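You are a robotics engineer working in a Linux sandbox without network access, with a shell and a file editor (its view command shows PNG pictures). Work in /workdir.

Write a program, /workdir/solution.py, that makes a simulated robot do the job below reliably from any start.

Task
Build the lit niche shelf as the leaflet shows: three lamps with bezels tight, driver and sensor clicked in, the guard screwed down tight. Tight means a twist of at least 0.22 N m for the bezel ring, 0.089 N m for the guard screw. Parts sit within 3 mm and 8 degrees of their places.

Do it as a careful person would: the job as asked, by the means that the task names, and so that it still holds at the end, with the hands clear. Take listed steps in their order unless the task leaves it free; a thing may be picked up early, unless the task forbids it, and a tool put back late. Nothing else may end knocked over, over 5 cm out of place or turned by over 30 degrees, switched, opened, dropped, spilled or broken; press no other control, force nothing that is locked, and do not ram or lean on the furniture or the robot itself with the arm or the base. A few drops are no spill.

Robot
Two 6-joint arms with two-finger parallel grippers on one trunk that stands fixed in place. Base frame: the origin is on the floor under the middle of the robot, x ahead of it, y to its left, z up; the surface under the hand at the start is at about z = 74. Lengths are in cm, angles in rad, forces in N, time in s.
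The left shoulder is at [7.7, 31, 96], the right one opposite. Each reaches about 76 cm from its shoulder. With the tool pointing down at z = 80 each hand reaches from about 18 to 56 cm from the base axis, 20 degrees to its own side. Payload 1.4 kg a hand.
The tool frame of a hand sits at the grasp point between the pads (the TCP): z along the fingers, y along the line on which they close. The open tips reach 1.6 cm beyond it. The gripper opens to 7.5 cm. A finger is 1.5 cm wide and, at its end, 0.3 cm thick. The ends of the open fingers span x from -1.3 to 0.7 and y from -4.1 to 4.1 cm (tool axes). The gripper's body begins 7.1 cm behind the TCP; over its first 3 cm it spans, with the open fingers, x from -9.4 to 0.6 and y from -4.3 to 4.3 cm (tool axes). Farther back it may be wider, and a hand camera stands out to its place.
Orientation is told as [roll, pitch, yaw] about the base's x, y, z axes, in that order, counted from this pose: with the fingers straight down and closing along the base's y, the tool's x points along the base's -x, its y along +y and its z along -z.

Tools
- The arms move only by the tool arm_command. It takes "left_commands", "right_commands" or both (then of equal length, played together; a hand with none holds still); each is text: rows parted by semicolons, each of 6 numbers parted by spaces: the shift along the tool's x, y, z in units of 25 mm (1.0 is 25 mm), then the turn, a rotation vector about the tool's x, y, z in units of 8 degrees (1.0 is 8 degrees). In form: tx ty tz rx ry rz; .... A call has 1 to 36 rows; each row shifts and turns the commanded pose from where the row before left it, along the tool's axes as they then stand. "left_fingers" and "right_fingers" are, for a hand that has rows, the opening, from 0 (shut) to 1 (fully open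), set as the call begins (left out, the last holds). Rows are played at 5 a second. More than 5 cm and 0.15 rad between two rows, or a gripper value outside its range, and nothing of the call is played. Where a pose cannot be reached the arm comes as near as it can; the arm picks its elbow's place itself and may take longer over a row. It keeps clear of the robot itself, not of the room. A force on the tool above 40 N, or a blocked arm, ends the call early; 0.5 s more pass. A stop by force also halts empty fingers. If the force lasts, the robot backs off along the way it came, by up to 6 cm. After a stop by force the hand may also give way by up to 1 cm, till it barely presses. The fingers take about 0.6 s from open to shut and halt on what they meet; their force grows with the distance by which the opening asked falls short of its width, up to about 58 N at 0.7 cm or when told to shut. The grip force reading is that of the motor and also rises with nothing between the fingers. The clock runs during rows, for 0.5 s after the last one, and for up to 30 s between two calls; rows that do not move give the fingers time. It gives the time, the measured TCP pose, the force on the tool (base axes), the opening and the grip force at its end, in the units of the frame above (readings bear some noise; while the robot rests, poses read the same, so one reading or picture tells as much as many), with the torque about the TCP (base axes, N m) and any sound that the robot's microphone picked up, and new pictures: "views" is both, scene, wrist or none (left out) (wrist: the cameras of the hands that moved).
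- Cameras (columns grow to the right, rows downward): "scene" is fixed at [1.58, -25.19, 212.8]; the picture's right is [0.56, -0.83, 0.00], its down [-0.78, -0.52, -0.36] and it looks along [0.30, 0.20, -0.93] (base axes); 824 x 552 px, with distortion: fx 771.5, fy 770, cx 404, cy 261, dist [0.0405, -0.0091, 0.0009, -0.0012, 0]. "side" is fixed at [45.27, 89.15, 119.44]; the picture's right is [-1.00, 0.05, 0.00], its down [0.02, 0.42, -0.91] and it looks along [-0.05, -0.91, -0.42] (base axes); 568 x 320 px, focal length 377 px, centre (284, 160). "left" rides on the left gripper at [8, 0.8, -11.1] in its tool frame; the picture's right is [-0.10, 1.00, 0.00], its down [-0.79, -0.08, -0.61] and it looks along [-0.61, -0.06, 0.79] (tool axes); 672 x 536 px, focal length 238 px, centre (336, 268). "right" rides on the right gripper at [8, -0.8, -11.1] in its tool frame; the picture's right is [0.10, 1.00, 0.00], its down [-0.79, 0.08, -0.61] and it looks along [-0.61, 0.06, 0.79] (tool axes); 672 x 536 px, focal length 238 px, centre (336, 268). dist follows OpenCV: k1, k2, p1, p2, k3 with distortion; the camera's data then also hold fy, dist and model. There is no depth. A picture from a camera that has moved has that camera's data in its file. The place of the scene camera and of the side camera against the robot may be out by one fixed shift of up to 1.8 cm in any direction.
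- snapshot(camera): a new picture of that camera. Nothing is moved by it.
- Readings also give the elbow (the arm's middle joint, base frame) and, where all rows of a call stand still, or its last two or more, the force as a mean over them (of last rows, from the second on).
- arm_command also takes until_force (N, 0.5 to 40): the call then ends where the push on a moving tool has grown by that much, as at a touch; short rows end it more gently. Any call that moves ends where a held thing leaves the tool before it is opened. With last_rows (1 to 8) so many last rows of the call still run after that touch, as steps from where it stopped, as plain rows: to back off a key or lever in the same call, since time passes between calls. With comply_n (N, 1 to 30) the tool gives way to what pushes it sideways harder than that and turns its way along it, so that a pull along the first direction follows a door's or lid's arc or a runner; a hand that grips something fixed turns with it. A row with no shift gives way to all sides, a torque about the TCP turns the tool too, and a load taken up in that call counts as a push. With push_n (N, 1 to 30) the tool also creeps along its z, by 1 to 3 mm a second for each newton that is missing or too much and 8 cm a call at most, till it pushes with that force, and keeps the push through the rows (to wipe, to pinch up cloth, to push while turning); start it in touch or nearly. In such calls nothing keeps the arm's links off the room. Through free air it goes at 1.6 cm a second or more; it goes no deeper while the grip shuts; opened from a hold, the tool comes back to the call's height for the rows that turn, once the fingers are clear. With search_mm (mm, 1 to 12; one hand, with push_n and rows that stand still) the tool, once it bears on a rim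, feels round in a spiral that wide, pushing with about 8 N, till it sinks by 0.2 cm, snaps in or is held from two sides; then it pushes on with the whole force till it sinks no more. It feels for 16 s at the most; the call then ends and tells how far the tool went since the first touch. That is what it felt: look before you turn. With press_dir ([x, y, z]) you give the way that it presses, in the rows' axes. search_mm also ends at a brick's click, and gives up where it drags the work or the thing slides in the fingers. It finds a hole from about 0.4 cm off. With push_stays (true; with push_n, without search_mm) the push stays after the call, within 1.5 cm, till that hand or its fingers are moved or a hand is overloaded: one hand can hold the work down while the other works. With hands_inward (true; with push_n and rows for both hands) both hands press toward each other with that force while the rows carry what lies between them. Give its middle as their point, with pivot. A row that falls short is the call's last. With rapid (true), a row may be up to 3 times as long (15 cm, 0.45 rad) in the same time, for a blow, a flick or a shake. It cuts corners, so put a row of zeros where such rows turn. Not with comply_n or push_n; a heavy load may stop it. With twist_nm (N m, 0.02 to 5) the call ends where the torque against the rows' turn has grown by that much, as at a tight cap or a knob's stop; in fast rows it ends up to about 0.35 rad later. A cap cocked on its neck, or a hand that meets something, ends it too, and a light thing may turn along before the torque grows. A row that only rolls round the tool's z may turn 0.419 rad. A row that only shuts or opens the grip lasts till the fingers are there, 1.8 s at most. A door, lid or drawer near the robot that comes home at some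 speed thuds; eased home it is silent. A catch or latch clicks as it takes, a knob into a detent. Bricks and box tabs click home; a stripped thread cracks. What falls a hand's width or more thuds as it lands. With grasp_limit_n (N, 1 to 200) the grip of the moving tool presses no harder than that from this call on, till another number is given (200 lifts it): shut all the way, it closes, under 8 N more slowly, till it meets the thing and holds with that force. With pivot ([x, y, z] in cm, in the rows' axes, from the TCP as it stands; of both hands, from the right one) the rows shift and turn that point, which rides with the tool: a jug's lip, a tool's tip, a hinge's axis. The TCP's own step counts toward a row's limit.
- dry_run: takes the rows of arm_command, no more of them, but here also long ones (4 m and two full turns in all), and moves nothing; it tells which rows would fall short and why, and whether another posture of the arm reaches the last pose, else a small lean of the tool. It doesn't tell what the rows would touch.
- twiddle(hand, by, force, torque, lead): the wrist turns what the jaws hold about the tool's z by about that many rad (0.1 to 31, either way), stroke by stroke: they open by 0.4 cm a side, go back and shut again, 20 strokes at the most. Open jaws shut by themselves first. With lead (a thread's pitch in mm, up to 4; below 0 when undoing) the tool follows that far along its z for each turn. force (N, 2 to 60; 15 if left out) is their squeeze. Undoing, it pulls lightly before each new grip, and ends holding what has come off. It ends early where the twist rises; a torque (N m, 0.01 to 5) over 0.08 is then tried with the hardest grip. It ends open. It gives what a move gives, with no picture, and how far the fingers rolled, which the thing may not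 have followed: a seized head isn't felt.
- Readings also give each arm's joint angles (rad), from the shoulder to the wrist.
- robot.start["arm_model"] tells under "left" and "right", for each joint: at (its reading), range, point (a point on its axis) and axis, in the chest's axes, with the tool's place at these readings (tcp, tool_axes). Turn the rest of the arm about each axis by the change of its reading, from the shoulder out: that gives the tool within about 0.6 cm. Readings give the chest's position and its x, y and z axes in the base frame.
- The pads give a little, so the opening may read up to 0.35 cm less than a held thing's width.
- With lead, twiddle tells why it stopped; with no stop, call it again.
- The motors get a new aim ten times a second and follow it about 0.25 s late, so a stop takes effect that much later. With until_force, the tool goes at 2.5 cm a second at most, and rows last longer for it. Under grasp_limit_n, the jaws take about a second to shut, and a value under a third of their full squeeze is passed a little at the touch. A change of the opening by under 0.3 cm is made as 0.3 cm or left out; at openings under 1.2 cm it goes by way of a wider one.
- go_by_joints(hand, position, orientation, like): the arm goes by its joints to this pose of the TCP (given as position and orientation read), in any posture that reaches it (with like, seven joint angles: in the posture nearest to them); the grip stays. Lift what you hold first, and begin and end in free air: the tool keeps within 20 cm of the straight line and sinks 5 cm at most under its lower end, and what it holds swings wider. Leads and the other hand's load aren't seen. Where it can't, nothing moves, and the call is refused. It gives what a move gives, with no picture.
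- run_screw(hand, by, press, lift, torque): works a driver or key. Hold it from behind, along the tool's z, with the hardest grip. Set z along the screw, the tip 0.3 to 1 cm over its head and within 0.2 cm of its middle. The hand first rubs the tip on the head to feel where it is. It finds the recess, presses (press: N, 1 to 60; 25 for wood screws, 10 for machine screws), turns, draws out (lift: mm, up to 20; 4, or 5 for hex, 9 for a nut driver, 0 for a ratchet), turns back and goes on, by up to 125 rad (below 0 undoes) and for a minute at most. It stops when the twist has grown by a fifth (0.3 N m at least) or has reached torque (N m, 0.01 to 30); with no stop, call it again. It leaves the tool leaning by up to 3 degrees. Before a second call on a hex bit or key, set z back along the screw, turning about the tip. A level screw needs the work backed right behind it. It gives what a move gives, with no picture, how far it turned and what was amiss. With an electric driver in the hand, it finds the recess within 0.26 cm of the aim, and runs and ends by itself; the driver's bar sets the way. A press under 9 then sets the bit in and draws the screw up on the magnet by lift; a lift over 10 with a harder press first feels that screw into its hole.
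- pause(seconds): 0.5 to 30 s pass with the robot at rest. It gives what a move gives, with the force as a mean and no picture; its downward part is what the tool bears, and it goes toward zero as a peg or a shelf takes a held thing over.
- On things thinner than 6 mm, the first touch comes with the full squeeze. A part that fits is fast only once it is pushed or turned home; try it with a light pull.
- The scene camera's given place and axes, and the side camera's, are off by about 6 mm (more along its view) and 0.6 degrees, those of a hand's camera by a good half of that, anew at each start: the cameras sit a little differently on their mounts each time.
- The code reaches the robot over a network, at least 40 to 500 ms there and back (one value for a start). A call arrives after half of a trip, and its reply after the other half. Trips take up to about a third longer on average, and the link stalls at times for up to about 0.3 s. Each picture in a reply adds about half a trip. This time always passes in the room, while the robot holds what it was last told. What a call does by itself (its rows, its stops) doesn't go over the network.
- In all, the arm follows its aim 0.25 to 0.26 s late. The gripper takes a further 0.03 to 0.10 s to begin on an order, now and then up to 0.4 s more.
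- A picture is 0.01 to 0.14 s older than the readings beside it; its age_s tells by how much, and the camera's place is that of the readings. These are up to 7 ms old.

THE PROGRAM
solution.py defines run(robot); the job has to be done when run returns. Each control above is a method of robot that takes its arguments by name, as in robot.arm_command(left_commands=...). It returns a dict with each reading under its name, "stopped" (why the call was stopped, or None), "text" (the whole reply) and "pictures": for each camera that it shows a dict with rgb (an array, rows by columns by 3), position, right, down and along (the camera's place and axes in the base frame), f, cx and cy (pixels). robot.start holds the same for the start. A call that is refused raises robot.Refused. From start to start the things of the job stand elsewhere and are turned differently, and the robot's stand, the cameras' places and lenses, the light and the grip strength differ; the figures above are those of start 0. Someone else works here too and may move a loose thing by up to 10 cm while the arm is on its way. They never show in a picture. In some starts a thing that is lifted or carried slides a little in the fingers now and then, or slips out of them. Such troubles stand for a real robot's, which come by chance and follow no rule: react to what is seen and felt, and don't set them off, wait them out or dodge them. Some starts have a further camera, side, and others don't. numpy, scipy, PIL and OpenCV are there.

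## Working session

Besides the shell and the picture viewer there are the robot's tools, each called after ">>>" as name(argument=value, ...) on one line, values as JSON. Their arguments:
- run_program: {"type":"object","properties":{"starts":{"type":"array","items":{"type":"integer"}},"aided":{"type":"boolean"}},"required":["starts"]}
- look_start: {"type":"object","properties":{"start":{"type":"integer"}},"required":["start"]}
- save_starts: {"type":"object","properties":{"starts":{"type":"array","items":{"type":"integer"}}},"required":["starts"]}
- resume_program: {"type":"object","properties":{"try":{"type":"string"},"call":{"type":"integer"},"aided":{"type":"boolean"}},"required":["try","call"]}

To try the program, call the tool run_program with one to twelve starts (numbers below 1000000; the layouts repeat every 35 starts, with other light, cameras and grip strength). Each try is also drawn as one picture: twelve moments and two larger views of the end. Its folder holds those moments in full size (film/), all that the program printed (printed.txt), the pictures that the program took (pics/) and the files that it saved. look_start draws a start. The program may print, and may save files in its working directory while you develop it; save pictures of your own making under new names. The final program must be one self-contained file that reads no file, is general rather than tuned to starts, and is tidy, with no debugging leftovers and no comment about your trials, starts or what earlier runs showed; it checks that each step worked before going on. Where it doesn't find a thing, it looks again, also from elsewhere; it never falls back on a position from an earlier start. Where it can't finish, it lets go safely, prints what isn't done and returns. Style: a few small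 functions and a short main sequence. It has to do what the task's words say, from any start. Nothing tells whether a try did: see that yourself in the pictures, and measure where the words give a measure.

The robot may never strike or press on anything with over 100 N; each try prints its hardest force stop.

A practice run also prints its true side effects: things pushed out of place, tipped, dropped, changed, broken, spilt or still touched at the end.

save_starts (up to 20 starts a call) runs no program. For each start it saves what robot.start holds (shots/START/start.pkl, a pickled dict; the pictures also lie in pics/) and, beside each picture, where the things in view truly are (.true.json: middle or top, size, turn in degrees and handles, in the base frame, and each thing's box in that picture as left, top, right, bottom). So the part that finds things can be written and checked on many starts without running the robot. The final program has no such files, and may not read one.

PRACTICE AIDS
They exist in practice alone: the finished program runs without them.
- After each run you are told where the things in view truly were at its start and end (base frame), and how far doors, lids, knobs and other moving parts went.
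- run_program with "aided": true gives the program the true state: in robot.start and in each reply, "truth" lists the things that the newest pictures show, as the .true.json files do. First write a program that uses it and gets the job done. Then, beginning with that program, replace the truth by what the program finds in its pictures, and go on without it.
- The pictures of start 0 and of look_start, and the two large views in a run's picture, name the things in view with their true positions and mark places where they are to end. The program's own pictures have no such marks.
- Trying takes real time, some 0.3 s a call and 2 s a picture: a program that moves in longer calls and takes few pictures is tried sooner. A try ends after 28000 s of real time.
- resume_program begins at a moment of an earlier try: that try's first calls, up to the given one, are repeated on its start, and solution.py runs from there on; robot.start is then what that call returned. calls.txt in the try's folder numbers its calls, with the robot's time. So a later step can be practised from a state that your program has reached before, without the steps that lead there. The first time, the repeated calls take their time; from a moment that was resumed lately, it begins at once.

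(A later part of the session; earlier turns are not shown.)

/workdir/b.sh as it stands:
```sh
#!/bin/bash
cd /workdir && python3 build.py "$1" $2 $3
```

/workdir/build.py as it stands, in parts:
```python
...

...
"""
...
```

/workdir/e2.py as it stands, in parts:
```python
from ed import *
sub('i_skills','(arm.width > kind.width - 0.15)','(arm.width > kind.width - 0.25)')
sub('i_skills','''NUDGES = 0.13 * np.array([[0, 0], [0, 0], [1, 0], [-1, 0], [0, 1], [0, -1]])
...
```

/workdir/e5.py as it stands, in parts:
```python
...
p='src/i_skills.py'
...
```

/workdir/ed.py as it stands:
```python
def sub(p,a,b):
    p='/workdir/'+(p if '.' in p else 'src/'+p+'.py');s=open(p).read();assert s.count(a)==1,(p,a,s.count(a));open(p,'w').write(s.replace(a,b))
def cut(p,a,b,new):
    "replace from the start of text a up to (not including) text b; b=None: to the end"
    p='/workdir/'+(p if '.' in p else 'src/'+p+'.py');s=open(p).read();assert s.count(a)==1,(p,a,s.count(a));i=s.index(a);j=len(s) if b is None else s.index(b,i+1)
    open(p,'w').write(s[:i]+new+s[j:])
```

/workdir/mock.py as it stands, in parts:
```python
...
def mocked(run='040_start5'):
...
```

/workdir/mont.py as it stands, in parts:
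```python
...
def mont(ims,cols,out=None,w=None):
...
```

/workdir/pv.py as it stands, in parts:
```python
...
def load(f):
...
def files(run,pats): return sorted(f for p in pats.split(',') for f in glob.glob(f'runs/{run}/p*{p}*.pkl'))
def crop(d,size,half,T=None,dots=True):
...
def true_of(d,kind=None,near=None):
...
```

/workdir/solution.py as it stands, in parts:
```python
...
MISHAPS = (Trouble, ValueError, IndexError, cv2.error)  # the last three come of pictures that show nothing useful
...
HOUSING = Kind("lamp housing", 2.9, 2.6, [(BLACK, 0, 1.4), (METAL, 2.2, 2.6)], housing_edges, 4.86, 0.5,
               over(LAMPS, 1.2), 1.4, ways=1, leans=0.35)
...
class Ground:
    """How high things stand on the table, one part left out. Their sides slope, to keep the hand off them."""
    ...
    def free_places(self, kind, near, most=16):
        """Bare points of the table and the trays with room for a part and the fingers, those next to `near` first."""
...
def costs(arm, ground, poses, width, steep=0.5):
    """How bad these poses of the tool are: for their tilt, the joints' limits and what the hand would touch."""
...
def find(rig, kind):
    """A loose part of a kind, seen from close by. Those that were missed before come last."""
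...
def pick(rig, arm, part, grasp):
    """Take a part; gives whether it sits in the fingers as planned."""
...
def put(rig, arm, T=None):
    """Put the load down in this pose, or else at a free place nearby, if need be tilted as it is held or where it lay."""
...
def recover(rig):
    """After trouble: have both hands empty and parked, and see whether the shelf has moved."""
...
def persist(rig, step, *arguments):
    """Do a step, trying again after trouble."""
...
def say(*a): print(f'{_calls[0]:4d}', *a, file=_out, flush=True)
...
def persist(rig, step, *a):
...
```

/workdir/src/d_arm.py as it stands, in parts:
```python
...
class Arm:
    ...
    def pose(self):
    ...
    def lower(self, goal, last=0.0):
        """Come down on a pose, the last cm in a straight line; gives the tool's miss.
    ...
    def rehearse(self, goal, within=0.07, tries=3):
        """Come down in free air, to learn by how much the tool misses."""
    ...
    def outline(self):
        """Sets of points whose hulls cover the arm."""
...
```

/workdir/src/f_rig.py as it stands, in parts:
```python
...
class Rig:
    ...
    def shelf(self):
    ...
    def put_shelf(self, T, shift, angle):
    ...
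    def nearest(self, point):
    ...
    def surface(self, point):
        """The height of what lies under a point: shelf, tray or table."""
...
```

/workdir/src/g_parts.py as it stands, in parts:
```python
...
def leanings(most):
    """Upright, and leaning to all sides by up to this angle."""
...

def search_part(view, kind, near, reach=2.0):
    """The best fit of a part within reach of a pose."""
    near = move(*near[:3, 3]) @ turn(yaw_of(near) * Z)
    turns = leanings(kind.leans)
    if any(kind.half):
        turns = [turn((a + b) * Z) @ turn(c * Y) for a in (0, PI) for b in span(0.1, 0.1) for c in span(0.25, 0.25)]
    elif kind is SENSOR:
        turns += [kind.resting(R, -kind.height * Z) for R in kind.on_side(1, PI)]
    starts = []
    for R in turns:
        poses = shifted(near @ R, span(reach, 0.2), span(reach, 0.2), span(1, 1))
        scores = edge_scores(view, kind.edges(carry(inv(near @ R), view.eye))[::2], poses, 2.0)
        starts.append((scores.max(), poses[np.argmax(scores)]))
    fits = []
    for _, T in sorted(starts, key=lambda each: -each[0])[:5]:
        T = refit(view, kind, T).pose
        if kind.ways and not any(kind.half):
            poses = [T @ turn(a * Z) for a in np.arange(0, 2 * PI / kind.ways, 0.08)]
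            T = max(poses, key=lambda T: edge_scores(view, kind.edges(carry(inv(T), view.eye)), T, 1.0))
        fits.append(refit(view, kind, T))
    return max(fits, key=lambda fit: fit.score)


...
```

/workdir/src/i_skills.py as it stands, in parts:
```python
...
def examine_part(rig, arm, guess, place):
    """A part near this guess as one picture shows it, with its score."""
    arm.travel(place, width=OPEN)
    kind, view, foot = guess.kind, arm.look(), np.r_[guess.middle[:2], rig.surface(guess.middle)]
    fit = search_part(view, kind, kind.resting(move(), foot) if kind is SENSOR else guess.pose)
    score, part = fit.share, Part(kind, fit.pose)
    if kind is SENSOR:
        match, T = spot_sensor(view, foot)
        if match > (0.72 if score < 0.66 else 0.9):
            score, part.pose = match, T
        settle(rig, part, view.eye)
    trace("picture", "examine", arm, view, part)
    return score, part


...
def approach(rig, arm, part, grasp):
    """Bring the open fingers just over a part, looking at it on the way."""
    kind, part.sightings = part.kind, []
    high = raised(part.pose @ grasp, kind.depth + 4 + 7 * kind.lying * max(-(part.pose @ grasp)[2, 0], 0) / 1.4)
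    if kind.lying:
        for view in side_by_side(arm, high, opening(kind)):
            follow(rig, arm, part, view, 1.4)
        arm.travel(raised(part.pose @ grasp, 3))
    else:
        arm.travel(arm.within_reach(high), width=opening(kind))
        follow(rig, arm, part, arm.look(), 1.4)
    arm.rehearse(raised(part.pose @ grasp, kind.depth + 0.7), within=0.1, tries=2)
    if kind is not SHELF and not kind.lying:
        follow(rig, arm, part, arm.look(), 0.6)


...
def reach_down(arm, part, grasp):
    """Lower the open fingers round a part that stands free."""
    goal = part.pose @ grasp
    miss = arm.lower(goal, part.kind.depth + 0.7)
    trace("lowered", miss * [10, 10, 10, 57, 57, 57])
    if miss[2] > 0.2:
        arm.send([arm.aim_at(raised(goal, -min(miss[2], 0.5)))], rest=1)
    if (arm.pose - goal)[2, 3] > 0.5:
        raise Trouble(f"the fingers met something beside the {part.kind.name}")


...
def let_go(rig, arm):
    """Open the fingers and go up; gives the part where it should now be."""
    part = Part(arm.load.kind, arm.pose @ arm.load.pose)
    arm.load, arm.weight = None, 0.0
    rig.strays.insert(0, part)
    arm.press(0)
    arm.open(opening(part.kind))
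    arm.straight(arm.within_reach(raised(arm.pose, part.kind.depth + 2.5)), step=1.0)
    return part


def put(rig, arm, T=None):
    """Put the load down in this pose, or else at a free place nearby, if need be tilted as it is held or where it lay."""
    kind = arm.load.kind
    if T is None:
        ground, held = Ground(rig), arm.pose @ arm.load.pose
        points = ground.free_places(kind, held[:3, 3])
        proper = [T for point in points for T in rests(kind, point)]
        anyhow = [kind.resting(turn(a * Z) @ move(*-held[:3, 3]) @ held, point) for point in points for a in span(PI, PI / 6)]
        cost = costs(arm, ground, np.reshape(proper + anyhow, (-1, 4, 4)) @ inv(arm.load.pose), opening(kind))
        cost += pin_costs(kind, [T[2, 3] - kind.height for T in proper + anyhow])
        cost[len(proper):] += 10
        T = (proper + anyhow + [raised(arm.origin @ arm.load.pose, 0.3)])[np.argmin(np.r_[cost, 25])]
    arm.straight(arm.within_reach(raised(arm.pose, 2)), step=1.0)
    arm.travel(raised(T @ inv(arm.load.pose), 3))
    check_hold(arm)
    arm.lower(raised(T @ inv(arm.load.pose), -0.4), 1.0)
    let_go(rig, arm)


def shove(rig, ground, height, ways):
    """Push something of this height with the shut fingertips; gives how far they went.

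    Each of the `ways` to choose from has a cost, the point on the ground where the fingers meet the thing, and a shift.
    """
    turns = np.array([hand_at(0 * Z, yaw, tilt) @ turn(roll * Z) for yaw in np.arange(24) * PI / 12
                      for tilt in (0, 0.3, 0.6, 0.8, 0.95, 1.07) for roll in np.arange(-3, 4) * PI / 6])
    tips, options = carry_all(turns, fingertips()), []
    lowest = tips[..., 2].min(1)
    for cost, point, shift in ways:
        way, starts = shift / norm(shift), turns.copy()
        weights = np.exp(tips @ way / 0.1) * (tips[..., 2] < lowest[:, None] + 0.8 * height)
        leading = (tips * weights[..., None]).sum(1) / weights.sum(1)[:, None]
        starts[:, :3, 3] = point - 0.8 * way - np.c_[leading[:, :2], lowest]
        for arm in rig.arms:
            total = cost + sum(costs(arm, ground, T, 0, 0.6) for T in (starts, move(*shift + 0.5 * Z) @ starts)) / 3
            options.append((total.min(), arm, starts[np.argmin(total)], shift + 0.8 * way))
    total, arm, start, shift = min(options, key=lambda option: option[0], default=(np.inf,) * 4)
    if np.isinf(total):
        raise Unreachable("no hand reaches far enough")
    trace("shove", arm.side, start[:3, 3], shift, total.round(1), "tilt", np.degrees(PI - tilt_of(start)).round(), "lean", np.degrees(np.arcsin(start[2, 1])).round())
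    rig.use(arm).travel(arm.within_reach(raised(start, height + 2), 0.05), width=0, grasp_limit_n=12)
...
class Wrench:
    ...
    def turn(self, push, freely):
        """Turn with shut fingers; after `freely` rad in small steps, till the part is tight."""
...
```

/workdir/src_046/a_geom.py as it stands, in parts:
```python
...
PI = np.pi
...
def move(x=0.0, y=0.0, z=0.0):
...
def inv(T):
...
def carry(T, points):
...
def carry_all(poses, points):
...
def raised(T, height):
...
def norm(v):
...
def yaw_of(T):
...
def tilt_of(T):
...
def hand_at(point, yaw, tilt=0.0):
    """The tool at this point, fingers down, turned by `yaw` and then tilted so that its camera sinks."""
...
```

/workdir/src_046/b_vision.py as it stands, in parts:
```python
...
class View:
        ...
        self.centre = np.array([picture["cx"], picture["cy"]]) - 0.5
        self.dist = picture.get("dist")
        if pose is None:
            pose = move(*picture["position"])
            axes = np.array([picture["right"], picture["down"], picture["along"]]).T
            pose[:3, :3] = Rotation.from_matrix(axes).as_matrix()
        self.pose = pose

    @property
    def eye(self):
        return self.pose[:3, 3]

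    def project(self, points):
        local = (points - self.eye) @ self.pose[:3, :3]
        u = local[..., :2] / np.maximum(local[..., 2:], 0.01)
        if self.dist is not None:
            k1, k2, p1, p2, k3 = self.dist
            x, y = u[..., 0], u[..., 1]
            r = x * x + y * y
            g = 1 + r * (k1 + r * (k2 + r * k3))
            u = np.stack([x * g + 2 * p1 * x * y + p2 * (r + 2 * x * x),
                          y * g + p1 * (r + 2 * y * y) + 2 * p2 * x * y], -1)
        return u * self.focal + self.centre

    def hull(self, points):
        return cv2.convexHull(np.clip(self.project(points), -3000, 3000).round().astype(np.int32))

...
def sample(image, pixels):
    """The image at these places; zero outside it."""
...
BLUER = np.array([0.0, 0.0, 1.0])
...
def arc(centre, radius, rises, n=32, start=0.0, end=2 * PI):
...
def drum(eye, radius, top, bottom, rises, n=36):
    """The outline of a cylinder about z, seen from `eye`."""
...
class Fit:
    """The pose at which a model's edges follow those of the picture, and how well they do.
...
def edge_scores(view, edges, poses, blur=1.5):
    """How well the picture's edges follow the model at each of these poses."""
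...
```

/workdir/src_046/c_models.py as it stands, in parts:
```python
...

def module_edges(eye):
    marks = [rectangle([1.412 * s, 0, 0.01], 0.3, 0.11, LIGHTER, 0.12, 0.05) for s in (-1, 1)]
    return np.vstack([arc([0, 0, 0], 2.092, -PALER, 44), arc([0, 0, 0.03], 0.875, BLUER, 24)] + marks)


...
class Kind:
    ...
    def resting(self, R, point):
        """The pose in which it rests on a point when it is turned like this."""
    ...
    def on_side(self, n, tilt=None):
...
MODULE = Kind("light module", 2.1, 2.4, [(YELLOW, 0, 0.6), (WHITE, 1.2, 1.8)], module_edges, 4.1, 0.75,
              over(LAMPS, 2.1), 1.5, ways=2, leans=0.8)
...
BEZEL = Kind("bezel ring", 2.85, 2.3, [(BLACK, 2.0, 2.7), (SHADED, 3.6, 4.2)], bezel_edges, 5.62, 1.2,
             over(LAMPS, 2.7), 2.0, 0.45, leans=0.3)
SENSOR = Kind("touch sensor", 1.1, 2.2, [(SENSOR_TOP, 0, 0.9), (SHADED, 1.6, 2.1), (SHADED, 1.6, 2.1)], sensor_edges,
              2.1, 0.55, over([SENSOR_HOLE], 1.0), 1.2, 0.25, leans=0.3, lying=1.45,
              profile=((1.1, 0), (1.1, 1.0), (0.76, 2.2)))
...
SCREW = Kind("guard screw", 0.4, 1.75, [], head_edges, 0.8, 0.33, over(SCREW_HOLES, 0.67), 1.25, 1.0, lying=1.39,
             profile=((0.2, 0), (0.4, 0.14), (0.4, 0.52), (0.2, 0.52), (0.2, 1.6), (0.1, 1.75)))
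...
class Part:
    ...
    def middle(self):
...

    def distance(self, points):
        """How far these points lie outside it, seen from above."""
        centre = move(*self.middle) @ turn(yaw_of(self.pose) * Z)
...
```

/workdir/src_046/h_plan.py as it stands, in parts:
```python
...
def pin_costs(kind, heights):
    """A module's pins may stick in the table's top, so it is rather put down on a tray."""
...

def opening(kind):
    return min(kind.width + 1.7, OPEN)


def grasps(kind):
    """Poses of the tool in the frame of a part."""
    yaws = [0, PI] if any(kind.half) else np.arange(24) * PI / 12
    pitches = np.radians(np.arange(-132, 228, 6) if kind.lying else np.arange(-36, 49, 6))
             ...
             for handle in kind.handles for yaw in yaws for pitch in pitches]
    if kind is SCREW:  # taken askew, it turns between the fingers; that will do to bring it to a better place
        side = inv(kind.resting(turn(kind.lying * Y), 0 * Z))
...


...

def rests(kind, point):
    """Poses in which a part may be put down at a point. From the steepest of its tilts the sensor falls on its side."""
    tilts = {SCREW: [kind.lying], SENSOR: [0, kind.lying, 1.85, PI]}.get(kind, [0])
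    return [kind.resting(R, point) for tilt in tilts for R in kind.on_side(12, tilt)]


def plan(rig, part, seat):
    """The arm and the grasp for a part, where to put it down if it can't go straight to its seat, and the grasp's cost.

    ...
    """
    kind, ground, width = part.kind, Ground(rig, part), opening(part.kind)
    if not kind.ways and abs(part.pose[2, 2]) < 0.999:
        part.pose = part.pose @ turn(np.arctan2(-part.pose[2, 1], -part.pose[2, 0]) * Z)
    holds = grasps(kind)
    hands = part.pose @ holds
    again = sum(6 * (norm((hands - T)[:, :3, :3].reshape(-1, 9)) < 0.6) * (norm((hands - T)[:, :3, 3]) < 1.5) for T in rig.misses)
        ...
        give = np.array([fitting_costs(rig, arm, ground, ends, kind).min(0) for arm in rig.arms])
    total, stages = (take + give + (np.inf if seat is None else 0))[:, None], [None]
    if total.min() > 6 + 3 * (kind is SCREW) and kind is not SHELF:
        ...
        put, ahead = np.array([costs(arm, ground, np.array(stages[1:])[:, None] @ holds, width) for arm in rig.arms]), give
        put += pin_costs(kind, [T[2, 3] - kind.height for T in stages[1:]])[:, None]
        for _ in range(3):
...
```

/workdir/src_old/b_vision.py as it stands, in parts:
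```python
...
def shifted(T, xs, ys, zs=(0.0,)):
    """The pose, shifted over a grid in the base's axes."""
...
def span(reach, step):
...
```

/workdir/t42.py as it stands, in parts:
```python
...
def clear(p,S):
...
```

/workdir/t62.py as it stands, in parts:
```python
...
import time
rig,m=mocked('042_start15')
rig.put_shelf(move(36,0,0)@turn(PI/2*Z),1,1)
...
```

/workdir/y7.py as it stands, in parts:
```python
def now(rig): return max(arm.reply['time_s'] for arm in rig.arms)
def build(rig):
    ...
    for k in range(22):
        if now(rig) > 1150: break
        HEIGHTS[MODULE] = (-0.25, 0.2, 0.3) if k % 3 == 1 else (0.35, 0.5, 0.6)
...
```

View /workdir/v/a.png

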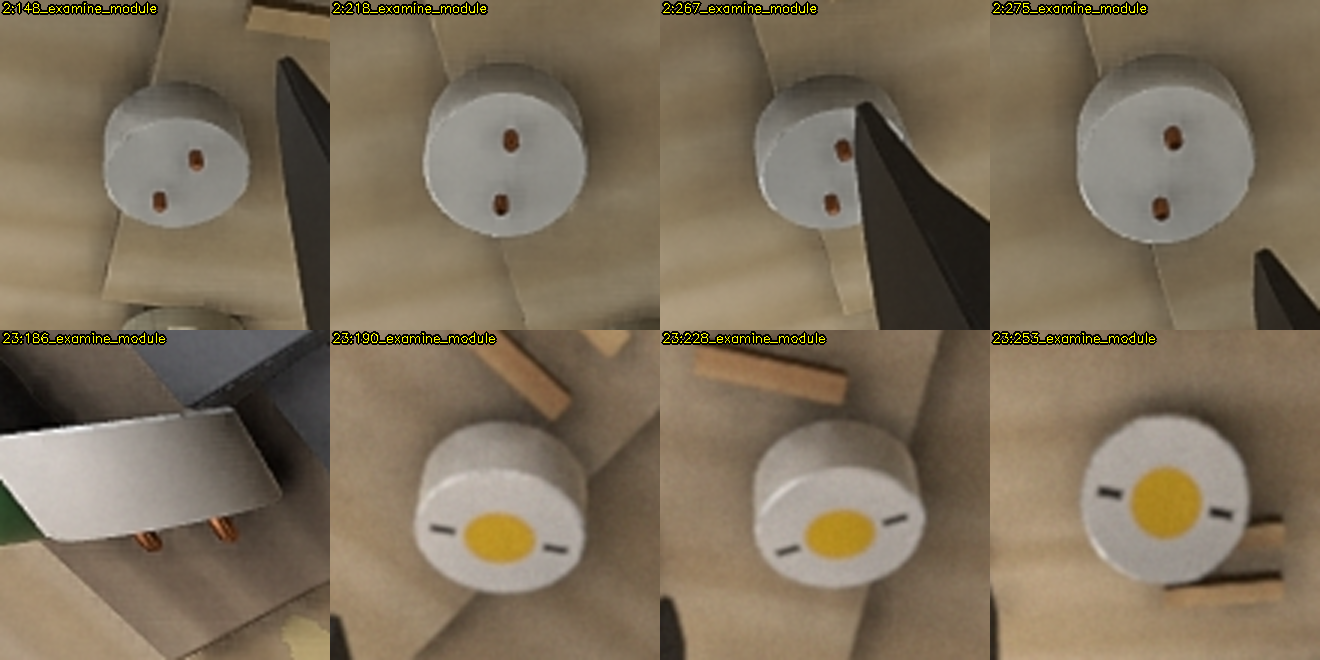

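```bash
cd /workdir && grep -n "PALER *=\|LIGHTER.*=\|BLUER.*=" src/b_vision.py; cat > e3.py <<'EOF'
from ed import *
sub('c_models','''def module_edges(eye):
''','''def module_edges(eye):
    if eye[2] < 0.25 * norm(eye):
        return drum(eye, 2.09, 0, -1.7, -BLUER, 80)
''')
sub('c_models','''    def distance(self, points):
        """How far these''','''    @property
    def upset(self):
        """Whether it is a module that has fallen on its rim or its face."""
        return self.kind is MODULE and self.pose[2, 2] < 0.4

    @property
    def depth(self):
        """How far the fingers reach down its sides."""
        return self.kind.depth + self.upset * (0.5 + 1.4 * self.lies)

    def distance(self, points):
        """How far these''')
sub('g_parts','''def search_part(view, kind, near, reach=2.0):
    """The best fit of a part within reach of a pose."""
    near = move(*near[:3, 3]) @ turn(yaw_of(near) * Z)
    turns = leanings(kind.leans)
    if any(kind.half):
        turns = [turn((a + b) * Z) @ turn(c * Y) for a in (0, PI) for b in span(0.1, 0.1) for c in span(0.25, 0.25)]
    elif kind is SENSOR:
        turns += [kind.resting(R, -kind.height * Z) for R in kind.on_side(1, PI)]
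    starts = []
''','''def usual_turns(kind):
    if any(kind.half):
        return [turn((a + b) * Z) @ turn(c * Y) for a in (0, PI) for b in span(0.1, 0.1) for c in span(0.25, 0.25)]
    return leanings(kind.leans) + [kind.resting(turn(PI * Y), -kind.height * Z)] * (kind is SENSOR)


def spot_upset_module(view, foot):
    """The best fit of a module that lies on its face or stands on its rim near a point of a surface."""
    starts = []
    for R in [turn(PI * Y)] + MODULE.on_side(24, PI / 2):
        poses = shifted(MODULE.resting(R, foot), span(2.6, 0.2), span(2.6, 0.2))
        scores = edge_scores(view, module_edges(carry(inv(poses[len(poses) // 2]), view.eye))[::2], poses, 2.0)
        starts.append((scores.max(), poses[np.argmax(scores)]))
    fits = [Fit(view, module_edges, T, [0.5, 0.5, 0.05, 0.02, 0.02, 0.15], (4, 3, 2, 2), axes=move(), scale=0.02)
            for _, T in sorted(starts, key=lambda each: -each[0])[:8]]
    return max(fits, key=lambda fit: fit.score * fit.share)


def search_part(view, kind, near, reach=2.0):
    """The best fit of a part within reach of a pose."""
    near, starts = move(*near[:3, 3]) @ turn(yaw_of(near) * Z), []
''')
sub('g_parts','''    for R in turns:
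        poses = shifted(near @ R''','''    for R in usual_turns(kind):
        poses = shifted(near @ R''')
sub('i_skills','''    fit = search_part(view, kind, kind.resting(move(), foot) if kind is SENSOR else guess.pose)
''','''    fit = search_part(view, kind, kind.resting(move(), foot) if kind is SENSOR or guess.upset else guess.pose)
    if kind is MODULE and fit.share < 0.71:
        fit = max(fit, spot_upset_module(view, foot), key=lambda fit: fit.share)
''')
sub('i_skills','''high = raised(part.pose @ grasp, kind.depth + 4''','''high = raised(part.pose @ grasp, part.depth + 4''')
sub('i_skills','''arm.rehearse(raised(part.pose @ grasp, kind.depth + 0.7)''','''arm.rehearse(raised(part.pose @ grasp, part.depth + 0.7)''')
sub('i_skills','''arm.lower(goal, part.kind.depth + 0.7)''','''arm.lower(goal, part.depth + 0.7)''')
sub('i_skills','''raised(arm.pose, part.kind.depth + 2.5)''','''raised(arm.pose, part.depth + 2.5)''')
sub('i_skills','''        cost += pin_costs(kind, [T[2, 3] - kind.height for T in proper + anyhow])
''','''        cost += pin_costs(kind, lowest(kind, proper + anyhow))
''')
sub('i_skills','''    lowest = tips[..., 2].min(1)
''','''    bottom = tips[..., 2].min(1)
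''')
sub('i_skills','''< lowest[:, None] + 0.8''','''< bottom[:, None] + 0.8''')
sub('i_skills','''np.c_[leading[:, :2], lowest]''','''np.c_[leading[:, :2], bottom]''')
sub('h_plan','''def opening(kind):''','''def lowest(kind, poses):
    return carry_all(np.reshape(poses, (-1, 4, 4)), kind.outline())[..., 2].min(1)


def opening(kind):''')
sub('h_plan','''def grasps(kind):
    """Poses of the tool in the frame of a part."""
''','''def grasps(part):
    """Poses of the tool in the frame of a part."""
    kind = part.kind
''')
sub('h_plan','''    if kind is SCREW:  # taken askew''','''    if part.upset:
        holds += [hand_at(-0.95 * Z, yaw, pitch) @ move(0.1, 0, -1.1) for yaw in yaws for pitch in np.radians(np.arange(54, 320, 6))]
    if kind is SCREW:  # taken askew''')
sub('h_plan','''def rests(kind, point):
    """Poses in which a part may be put down at a point. From the steepest of its tilts the sensor falls on its side."""
    tilts = {SCREW: [kind.lying], SENSOR: [0, kind.lying, 1.85, PI]}.get(kind, [0])
''','''def rests(kind, point, upset=False):
    """Poses in which a part may be put down at a point. From some of these tilts it falls on its side or its feet."""
    tilts = [0.7, 1.75] if upset else {SCREW: [kind.lying], SENSOR: [0, kind.lying, 1.85, PI]}.get(kind, [0])
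''')
sub('h_plan','''    if not kind.ways and abs(part.pose[2, 2]) < 0.999:
        part.pose = part.pose @ turn(np.arctan2(-part.pose[2, 1], -part.pose[2, 0]) * Z)
    holds = grasps(kind)
''','''    if not kind.ways or part.upset:     # its x is taken to point downhill, or else away from the robot
        way = (0.03 * np.r_[part.middle[:2] - rig.nearest(part.middle).shoulder, 0] / 40 - Z) @ part.pose[:3, :3]
        part.pose = part.pose @ turn(np.arctan2(way[1], way[0]) * Z)
    holds = grasps(part)
''')
sub('h_plan','''(np.inf if seat is None else 0))''','''(np.inf if seat is None or part.upset else 0))''')
sub('h_plan','''for T in rests(kind, point)]
    if len''','''for T in rests(kind, point, part.upset)]
    if len''')
sub('h_plan','''pin_costs(kind, [T[2, 3] - kind.height for T in stages[1:]])''','''pin_costs(kind, lowest(kind, stages[1:]))''')
EOF
python3 e3.py && cat > t111.py <<'EOF'
from pv import *
import time
ims=[]
for run,pats in (('046_start2','0148_examine,0218_examine,0267_examine,0275_ex'),('046_start23','0186_examine')):
    for f in files(run,pats):
        d=load(f); t=true_of(d); c=np.array(t['centre']); foot=np.r_[c[:2]+[.7,-.9],74.9]; t0=time.time()
        fit=spot_upset_module(d['view'],foot); p=Part(MODULE,fit.pose)
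        print(d['name'],round(fit.share,2),fit.count,(p.middle-c).round(1),np.degrees(tilt_of(fit.pose)).round(),round(time.time()-t0,1))
        ims.append(crop(d,250,55,fit.pose))
# false alarms: pictures of other things
out=[]
for f in files('046_start2','examine_module')[5:40]+files('046_start3','examine_diff,examine_hous,examine_bez,examine_driv,examine_module')+files('046_start21','examine_diff,examine_module'):
    d=load(f); m=Part(d['kind'],d['pose']).middle
    t=min(d['truth'],key=lambda t:norm(np.array(t['centre'])-m)); near=norm(np.array(t['centre'])[:2]-m[:2])<3.5
    fit=spot_upset_module(d['view'],np.r_[m[:2],74.9 if t['foot_top_z'][0]>74.5 or not near else 74])
    out.append('%s:%.2f/%d'%(t['name'][-6:] if near else '-',fit.share,np.degrees(tilt_of(fit.pose))))
print(' '.join(out))
mont(ims,5,'v/a.png')
EOF
rm -f v/a.png; python3 t111.py
```

```text
56:LIGHTER = np.array([0.6, 0.4, 0.0])
57:BLUER = np.array([0.0, 0.0, 1.0])
58:PALER = np.array([-1.15, 0.75, 0.75])
2:148_examine_module 0.83 83 [-0.2  0.2  0. ] 179.0 0.4
2:218_examine_module 0.8 80 [-0.2  0.2 -0. ] 179.0 0.3
2:267_examine_module 0.76 55 [-0.2  0.1 -0. ] 179.0 0.3
2:275_examine_module 0.86 86 [-0.2  0.2  0. ] 179.0 0.3
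23:186_examine_module 0.93 93 [ 0.1 -0.2 -0. ] 89.0 0.3Traceback (most recent call last):
  File "/workdir/t111.py", line 14, in <module>
    t=min(d['truth'],key=lambda t:norm(np.array(t['centre'])-m)); near=norm(np.array(t['centre'])[:2]-m[:2])<3.5
ValueError: min() iterable argument is empty
```

View /workdir/v/a.png

```text
The path /workdir/v/a.png does not exist. Please provide a valid path.
```

```bash
cd /workdir && sed -i "s/    t=min(d\['truth'\],key/    t=min(d['truth'] or [dict(name='-',centre=[0,0,0],foot_top_z=[0,0])],key/" t111.py && python3 t111.py | tail -1
```

```text
module:0.75/179 -:0.63/90 module:0.80/178 driver:0.40/91 -:0.57/91 -:0.46/89 -:0.48/91 -:0.33/90 -:0.59/91 -:0.34/178 -:0.23/90 module:0.76/178 -:0.41/92 module:0.86/178 -:0.53/90 module:0.84/179 module:0.81/179 -:0.59/90 module:0.84/179 -:0.60/97 driver:0.51/91 -:0.61/91 -:0.31/179 -:0.42/90 -:0.34/88 -:0.45/178 -:0.41/89 -:0.57/91 -:0.59/89 module:0.87/179 -:0.61/89 driver:0.40/95 module:0.77/179 -:0.41/88 module:0.80/179 module:0.50/91 ousing:0.33/90 ousing:0.41/89 ousing:0.39/90 ousing:0.40/87 -:0.14/89 -:0.19/89 -:0.46/179 -:0.26/89 driver:0.54/89 driver:0.37/89 -:0.38/89 module:0.95/179 module:0.39/91 -:0.26/178 -:0.27/89 -:0.32/89 module:0.98/179 -:0.31/89 -:0.20/90 ousing:0.34/89 module:0.41/91 module:0.99/178 module:0.94/179 ffuser:0.48/90 ffuser:0.40/179 ffuser:0.52/92 driver:0.38/89 module:0.51/91 module:0.92/179 module:1.00/179 module:0.82/179 ffuser:0.42/89 ffuser:0.56/89 -:0.70/92
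```

View /workdir/v/a.png

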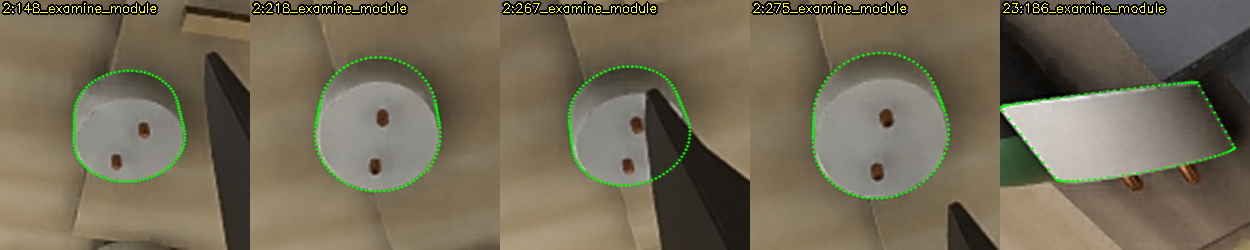

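```bash
cd /workdir && cat > e4.py <<'EOF'
from ed import *
cut('g_parts','def spot_upset_module(','def search_part(','''def module_marks(view, T):
    """Whether the picture shows copper where a module in this pose has its pins, or yellow in the middle of its face."""
    points = np.vstack([0 * Z] + [arc(z * Z, radius, Z, 32)[:, :3] for z in (-1.95, -2.2) for radius in (0.9, 1.1)])
    red, green, blue = np.log(sample(view.image, view.project(carry(T, points))) + 8).T
    return (red - green)[1:].max() > 0.45 or (carry(inv(T), view.eye)[2] > 0 and green[0] > blue[0] + 1)


def spot_upset_module(view, foot):
    """Score and pose of the best fit of a module that lies on its face or stands on its rim near a point of a surface."""
    starts = []
    for R in [turn(PI * Y)] + MODULE.on_side(24, PI / 2):
        poses = shifted(MODULE.resting(R, foot), span(2.6, 0.2), span(2.6, 0.2))
        scores = edge_scores(view, module_edges(carry(inv(poses[len(poses) // 2]), view.eye))[::2], poses, 2.0)
        starts.append((scores.max(), poses[np.argmax(scores)]))
    fits = [Fit(view, module_edges, T, [0.5, 0.5, 0.05, 0.02, 0.02, 0.15], (4, 3, 2, 2), axes=move(), scale=0.02)
            for _, T in sorted(starts, key=lambda each: -each[0])[:8]]
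    return max(((fit.share * module_marks(view, fit.pose), fit.pose) for fit in fits), key=lambda each: each[0])


''')
sub('i_skills','''    if kind is MODULE and fit.share < 0.71:
        fit = max(fit, spot_upset_module(view, foot), key=lambda fit: fit.share)
    score, part = fit.share, Part(kind, fit.pose)
''','''    score, part = fit.share, Part(kind, fit.pose)
    if kind is MODULE and score < 0.71:
        score, part.pose = max((score, part.pose), spot_upset_module(view, foot), key=lambda each: each[0])
''')
EOF
python3 e4.py && cat > t111.py <<'EOF'
from pv import *
import time
for run,pats in (('046_start2','0148_examine,0218_examine,0267_examine,0275_ex'),('046_start23','0186_examine')):
    for f in files(run,pats):
        d=load(f); t=true_of(d); c=np.array(t['centre']); foot=np.r_[c[:2]+[.7,-.9],74.9]; t0=time.time()
        s,T=spot_upset_module(d['view'],foot); p=Part(MODULE,T); v=d['view']
        points = np.vstack([0 * Z] + [arc(z * Z, radius, Z, 32)[:, :3] for z in (-1.95, -2.2) for radius in (0.9, 1.1)])
        r,g,b=np.log(sample(v.image, v.project(carry(T, points))) + 8).T
        print(d['name'],round(s,2),(p.middle-c).round(1),np.degrees(tilt_of(T)).round(),(r-g).max().round(2),T[:3,2].round(1),v.project(carry(T,[0*Z,-2*Z])).round().tolist())
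out=[]
for f in files('046_start2','examine_module')[5:70]+files('046_start3','examine_diff,examine_hous,examine_bez,examine_driv,examine_module')+files('046_start21','examine_diff,examine_module')+files('046_start23','examine_module')[:40]:
    d=load(f); m=Part(d['kind'],d['pose']).middle
    t=min(d['truth'] or [dict(name='-',centre=[0,0,0],foot_top_z=[0,0])],key=lambda t:norm(np.array(t['centre'])-m)); near=norm(np.array(t['centre'])[:2]-m[:2])<3.5
    s,T=spot_upset_module(d['view'],np.r_[m[:2],74.9 if t['foot_top_z'][0]>74.5 or not near else 74])
    if s>0.4 or (near and 'module' in t['name']): out.append('%s%s:%.2f/%d'%(t['name'][-6:] if near else '-',t.get('tilt') if near else '',s,np.degrees(tilt_of(T))))
print(' '.join(out))
EOF
python3 t111.py; cat mock.py | head -50
```

```text
2:148_examine_module 0.83 [-0.2  0.2  0. ] 179.0 0.49 [-0.  0. -1.] [[359.0, 260.0], [361.0, 274.0]]
2:218_examine_module 0.8 [-0.2  0.2 -0. ] 179.0 0.5 [-0.  0. -1.] [[338.0, 203.0], [338.0, 215.0]]
2:267_examine_module 0.76 [-0.2  0.1 -0. ] 179.0 0.48 [-0.  0. -1.] [[384.0, 244.0], [387.0, 258.0]]
2:275_examine_module 0.41 [-0.9  0.4  0.9] 90.0 0.45 [ 1.  -0.3 -0. ] [[364.0, 214.0], [367.0, 186.0]]
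23:186_examine_module 0.93 [ 0.1 -0.2 -0. ] 89.0 0.54 [-0.3 -1.   0. ] [[67.0, 116.0], [90.0, 151.0]]
module180:0.75/179 -:0.62/89 module180:0.80/178 module180:0.76/178 module180:0.00/178 module180:0.43/91 module180:0.81/179 -:0.59/89 module180:0.84/179 -:0.57/89 module180:0.87/179 module180:0.77/179 -:0.41/88 module180:0.37/92 driver0:0.45/90 module180:0.78/179 -:0.42/88 module180:0.83/179 module180:0.74/179 -:0.56/90 module180:0.00/91 module180:0.72/179 module180:0.00/90 module180:0.84/178 -:0.54/90 module180:0.87/178 module47:0.00/178 module0:0.00/179 module0:0.15/90 module0:0.00/179 module0:0.00/179 module0:0.00/92 module0:0.18/89 module0:0.00/179 module1:0.00/91 module0:0.00/90 module0:0.00/90 module0:0.00/90 module18:0.00/89 module18:0.00/88 module18:0.00/179 module90:0.66/89 -:0.57/90 -:0.59/90 module90:0.19/89 -:0.53/90 module90:0.99/88
from data import *
class Mock:
    """ideal arms without contacts; pictures are stale"""
    Refused=KeyError
    def __init__(self,played,rig):
        self.start=played.start;self.r=dict(rig.arms[0].reply);self.t=0
        self.cmd={a.side:forward(a.aim,a.sign) for a in rig.arms};self.w={s:7.5 for s in SIDES};self.thing=0;self.rows=0
    def reply(self):
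        r=dict(self.r,stopped=None,text='',pictures=self.start['pictures'],time_s=self.t)
        for s,T in self.cmd.items():
            r[s+'_position']=T[:3,3];r[s+'_orientation']=Rotation.from_matrix((T@DOWN)[:3,:3]).as_euler('xyz');r[s+'_width']=max(self.w[s],self.thing);r[s+'_grasp_force']=50
        return r
    def arm_command(self,**a):
        assert 1<=a.get('grasp_limit_n',1)<=200
        for s in SIDES:
            if s+'_commands' in a:
                rows=a[s+'_commands'].split(';');assert len(rows)<=36 and rows[0]
                for row in rows:
                    v=np.array(row.split(),float)*np.repeat([2.5,np.radians(8)],3);assert norm(v[:3])<5 and norm(v[3:])<.15
                    self.cmd[s]=self.cmd[s]@pose_of(v);self.t+=.2
                self.t+=.7
                if s+'_fingers' in a: self.w[s]=7.5*a[s+'_fingers']
        return self.reply()
    def go_by_joints(self,hand,position,orientation):
        M=move(*position);M[:3,:3]=Rotation.from_euler('xyz',orientation).as_matrix();self.cmd[hand]=M@DOWN;self.t+=1;return self.reply()
    def snapshot(self,camera): return self.reply()
def mocked(run='040_start5'):
    r=Played(run);rig=Rig(r);rig.calibrate();m=Mock(r,rig);rig.robot=m
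    for a in rig.arms: a.robot=m
    rig.survey();rig.sight_shelf=lambda *a:rig.shelf
    return rig,m
```

```bash
cd /workdir && cat > e5.py <<'EOF'
from ed import *
sub('g_parts','''    return (red - green)[1:].max() > 0.45 or (''','''    copper = (red - green)[1:]
    return copper.max() > max(np.percentile(copper, 70) + 0.15, 0.33) or (''')
EOF
python3 e5.py && python3 t111.py | cut -c1-1200 && cat > t112.py <<'EOF'
from mock import *
import time
rig,m=mocked('042_start15')
rig.put_shelf(move(36,0,0)@turn(PI/2*Z),1,1)
np.set_printoptions(precision=1)
for R,p in ((turn(PI*Y),[47,23,74.9]),(turn(PI*Y),[55,-5,74]),(turn(PI*Y),[25,20,74]),(turn(PI/2*Y),[50,-20,74.9]),(turn(PI/2*X),[50,-20,74.9]),(turn(PI/2*X),[55,0,74]),(turn(1*Z)@turn(PI/2*Y),[30,15,74]),(turn(PI*Y),[36,0,76.8])):
    part=Part(MODULE,MODULE.resting(R,np.array(p,float)));t=time.time();LOG.clear()
    try: a,g,s,r=plan(rig,part,rig.shelf@MODULE.seats[0])
    except Trouble as e: print(e)
    print(*[l for l in LOG if l[0]=='plan'][0][2:],round(time.time()-t,1))
for kind,R,p in ((SENSOR,turn(PI*Y),[47,-23,74.9]),(SENSOR,move(),[47,-23,74.9]),(SENSOR,turn(1.45*X),[47,-23,74.9]),(SCREW,turn(1.39*X),[47,-23,74.9]),(BEZEL,move(),[47,-23,74.9])):
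    part=Part(kind,kind.resting(R,np.array(p,float)));t=time.time();LOG.clear()
    a,g,s,r=plan(rig,part,rig.shelf@kind.seats[0]);print(*[l for l in LOG if l[0]=='plan'][0][1:],round(time.time()-t,1))
EOF
python3 t112.py 2>&1 | cut -c1-200
```

```text
2:148_examine_module 0.83 [-0.2  0.2  0. ] 179.0 0.49 [-0.  0. -1.] [[359.0, 260.0], [361.0, 274.0]]
2:218_examine_module 0.8 [-0.2  0.2 -0. ] 179.0 0.5 [-0.  0. -1.] [[338.0, 203.0], [338.0, 215.0]]
2:267_examine_module 0.76 [-0.2  0.1 -0. ] 179.0 0.48 [-0.  0. -1.] [[384.0, 244.0], [387.0, 258.0]]
2:275_examine_module 0.86 [-0.2  0.2  0. ] 179.0 0.44 [-0.  0. -1.] [[362.0, 195.0], [364.0, 208.0]]
23:186_examine_module 0.93 [ 0.1 -0.2 -0. ] 89.0 0.54 [-0.3 -1.   0. ] [[67.0, 116.0], [90.0, 151.0]]
module180:0.75/179 -:0.62/89 module180:0.80/178 module180:0.76/178 module180:0.86/178 module180:0.84/179 module180:0.81/179 -:0.59/89 module180:0.84/179 -:0.45/90 -:0.57/89 module180:0.87/179 module180:0.77/179 -:0.41/88 module180:0.80/179 driver0:0.45/90 module180:0.78/179 -:0.42/88 module180:0.83/179 module180:0.74/179 -:0.56/90 module180:0.83/179 module180:0.72/179 module180:0.82/179 module180:0.84/178 -:0.54/90 module180:0.87/178 module47:0.00/178 module0:0.00/179 module0:0.15/90 module0:0.00/179 module0:0.00/179 module0:0.00/92 module0:0.18/89 module0:0.00/179 module1:0.00/91 module0:0.00/90 module0:0.00/90 module0:0.00/90 module18:0.00/89 module18:0.00/88 module18:0.00/179 module90:0.66/89 -:0.57/90 -:0.59/90 module90:0.19/89 -:0.53/90 module90:0.99/88
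[47.  23.  74.9] tilt 180.0 left direct inf best 17.0 take 2.2 hand tilt 42.0 (array([51.5, 27.3, 77. ]), np.float64(100.0)) 0.7
[55. -5. 74.] tilt 180.0 right direct inf best 17.8 take 2.2 hand tilt 42.0 (array([ 50.2, -37.6,  77. ]), np.float64(100.0)) 0.7
no hand can take the light module where it lies
[25. 20. 74.] tilt 180.0 left direct inf best inf take inf hand tilt 144.0 None 0.7
[ 51.2 -20.   77. ] tilt 90.0 right direct inf best 10.3 take 0.1 hand tilt 0.0 (array([ 50.2, -39.5,  78.1]), np.float64(40.0)) 0.7
[ 50.  -21.2  77. ] tilt 90.0 right direct inf best 8.0 take 1.2 hand tilt 30.0 (array([ 50.2, -38. ,  78.1]), np.float64(40.0)) 0.7
[55.  -1.2 76.1] tilt 90.0 right direct inf best 8.2 take 1.7 hand tilt 36.0 (array([ 50.2, -38. ,  78.1]), np.float64(40.0)) 0.7
no hand can take the light module where it lies
[30.6 16.  76.1] tilt 90.0 left direct inf best 34.3 take 24.3 hand tilt 1.0 (array([52.2, 22.7, 78.1]), np.float64(40.0)) 0.7
[36.   0.  76.8] tilt 180.0 left direct inf best 17.0 take 2.2 hand tilt 42.0 (array([51.5, 27.3, 77. ]), np.float64(100.0)) 0.7
Traceback (most recent call last):
  File "/workdir/t112.py", line 13, in <module>
    a,g,s,r=plan(rig,part,rig.shelf@kind.seats[0]);print(*[l for l in LOG if l[0]=='plan'][0][1:],round(time.time()-t,1))
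            ~~~~^^^^^^^^^^^^^^^^^^^^^^^^^^^^^^^^^^
  File "/workdir/src/h_plan.py", line 151, in plan
    raise Unreachable(f"no hand can take the {kind.name} where it lies")
dev.Unreachable: no hand can take the touch sensor where it lies
```

```bash
cd /workdir && cat > e6.py <<'EOF'
from ed import *
sub('h_plan','''        way = (0.03 * np.r_[part.middle[:2] - rig.nearest(part.middle).shoulder, 0] / 40 - Z) @ part.pose[:3, :3]
''','''        way = -Z if abs(part.pose[2, 2]) < 0.99 else np.r_[part.middle[:2] - rig.nearest(part.middle).shoulder, 0]
        way = way @ part.pose[:3, :3]
''')
EOF
python3 e6.py; sed -i 's/\[47,-23,74.9\]/[55,-5,74]/g' t112.py; python3 t112.py 2>&1 | tail -5 | cut -c1-200
cat >> y7.py <<'EOF'
    # then turn a module over on purpose, and have it righted
    say('===== upset', round(now(rig))); HEIGHTS[MODULE] = (0.35, 0.5, 0.6); seat = MODULE.seats[(n + 1) % 3]
    persist(rig, seat_part, HOUSING, HOUSING.seats[(n + 1) % 3])
    for stage in range(1 + n % 2 + (n == 2)):
        try:
            part = find(rig, MODULE); ground = Ground(rig, part)
            way = -Z if abs(part.pose[2, 2]) < 0.99 else np.r_[rig.nearest(part.middle).shoulder - part.middle[:2], 0]
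            way = way @ part.pose[:3, :3]; was = part.pose.copy(); T0 = part.pose @ turn(np.arctan2(way[1], way[0]) * Z)
            holds = grasps(Part(MODULE, turn(PI * Y))); places = ground.free_places(MODULE, np.array([45, 10]), 6)
            stages = np.array([MODULE.resting(R, p) for p in places for R in MODULE.on_side(24, (1.45, 2.45)[stage])])
            total = np.array([costs(a, ground, T0 @ holds, 5.8) + costs(a, ground, stages[:, None] @ holds, 5.8) for a in rig.arms])
            a, s, g = np.unravel_index(np.argmin(total), total.shape); say('   upsetting', stage, total.min())
            if total.min() > 25: break
            pick(rig, rig.arms[a], part, inv(was) @ T0 @ holds[g])
            put(rig, rig.arms[a], stages[s] @ inv(T0) @ was)
        except MISHAPS as e:
            say('   TROUBLE', e); recover(rig)
    say('===== righting', round(now(rig)))
    persist(rig, seat_part, MODULE, seat); say('## righted', round(now(rig)))
EOF
sed -i 's/now(rig) > 1150/now(rig) > 950/' y7.py; sed -i '1i LIMIT[0] = 1800' y7.py; ./b.sh y7.py && cp solution.py runs/sol_047.py
```

```text
touch sensor [55. -5. 74.] tilt 180.0 right direct inf best 20.7 take 1.6 hand tilt 36.0 (array([ 49.8, -45.8,  75.1]), np.float64(106.0)) 2.2
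touch sensor [55.  -5.  76.2] tilt 0.0 right direct 2.2 best 2.2 take 0.6 hand tilt 18.0 None 0.4
touch sensor [55.  -6.1 75.2] tilt 83.0 right direct 29.0 best 10.4 take 3.9 hand tilt 41.0 (array([ 48.8, -37.5,  77.1]), np.float64(0.0)) 2.0
guard screw [55.  -5.9 74.5] tilt 80.0 right direct inf best 9.9 take 1.2 hand tilt 14.0 (array([ 47.6, -37.2,  75.4]), np.float64(80.0)) 0.7
bezel ring [55.  -5.  76.3] tilt 0.0 right direct 2.2 best 2.2 take 0.6 hand tilt 18.0 None 0.3
```

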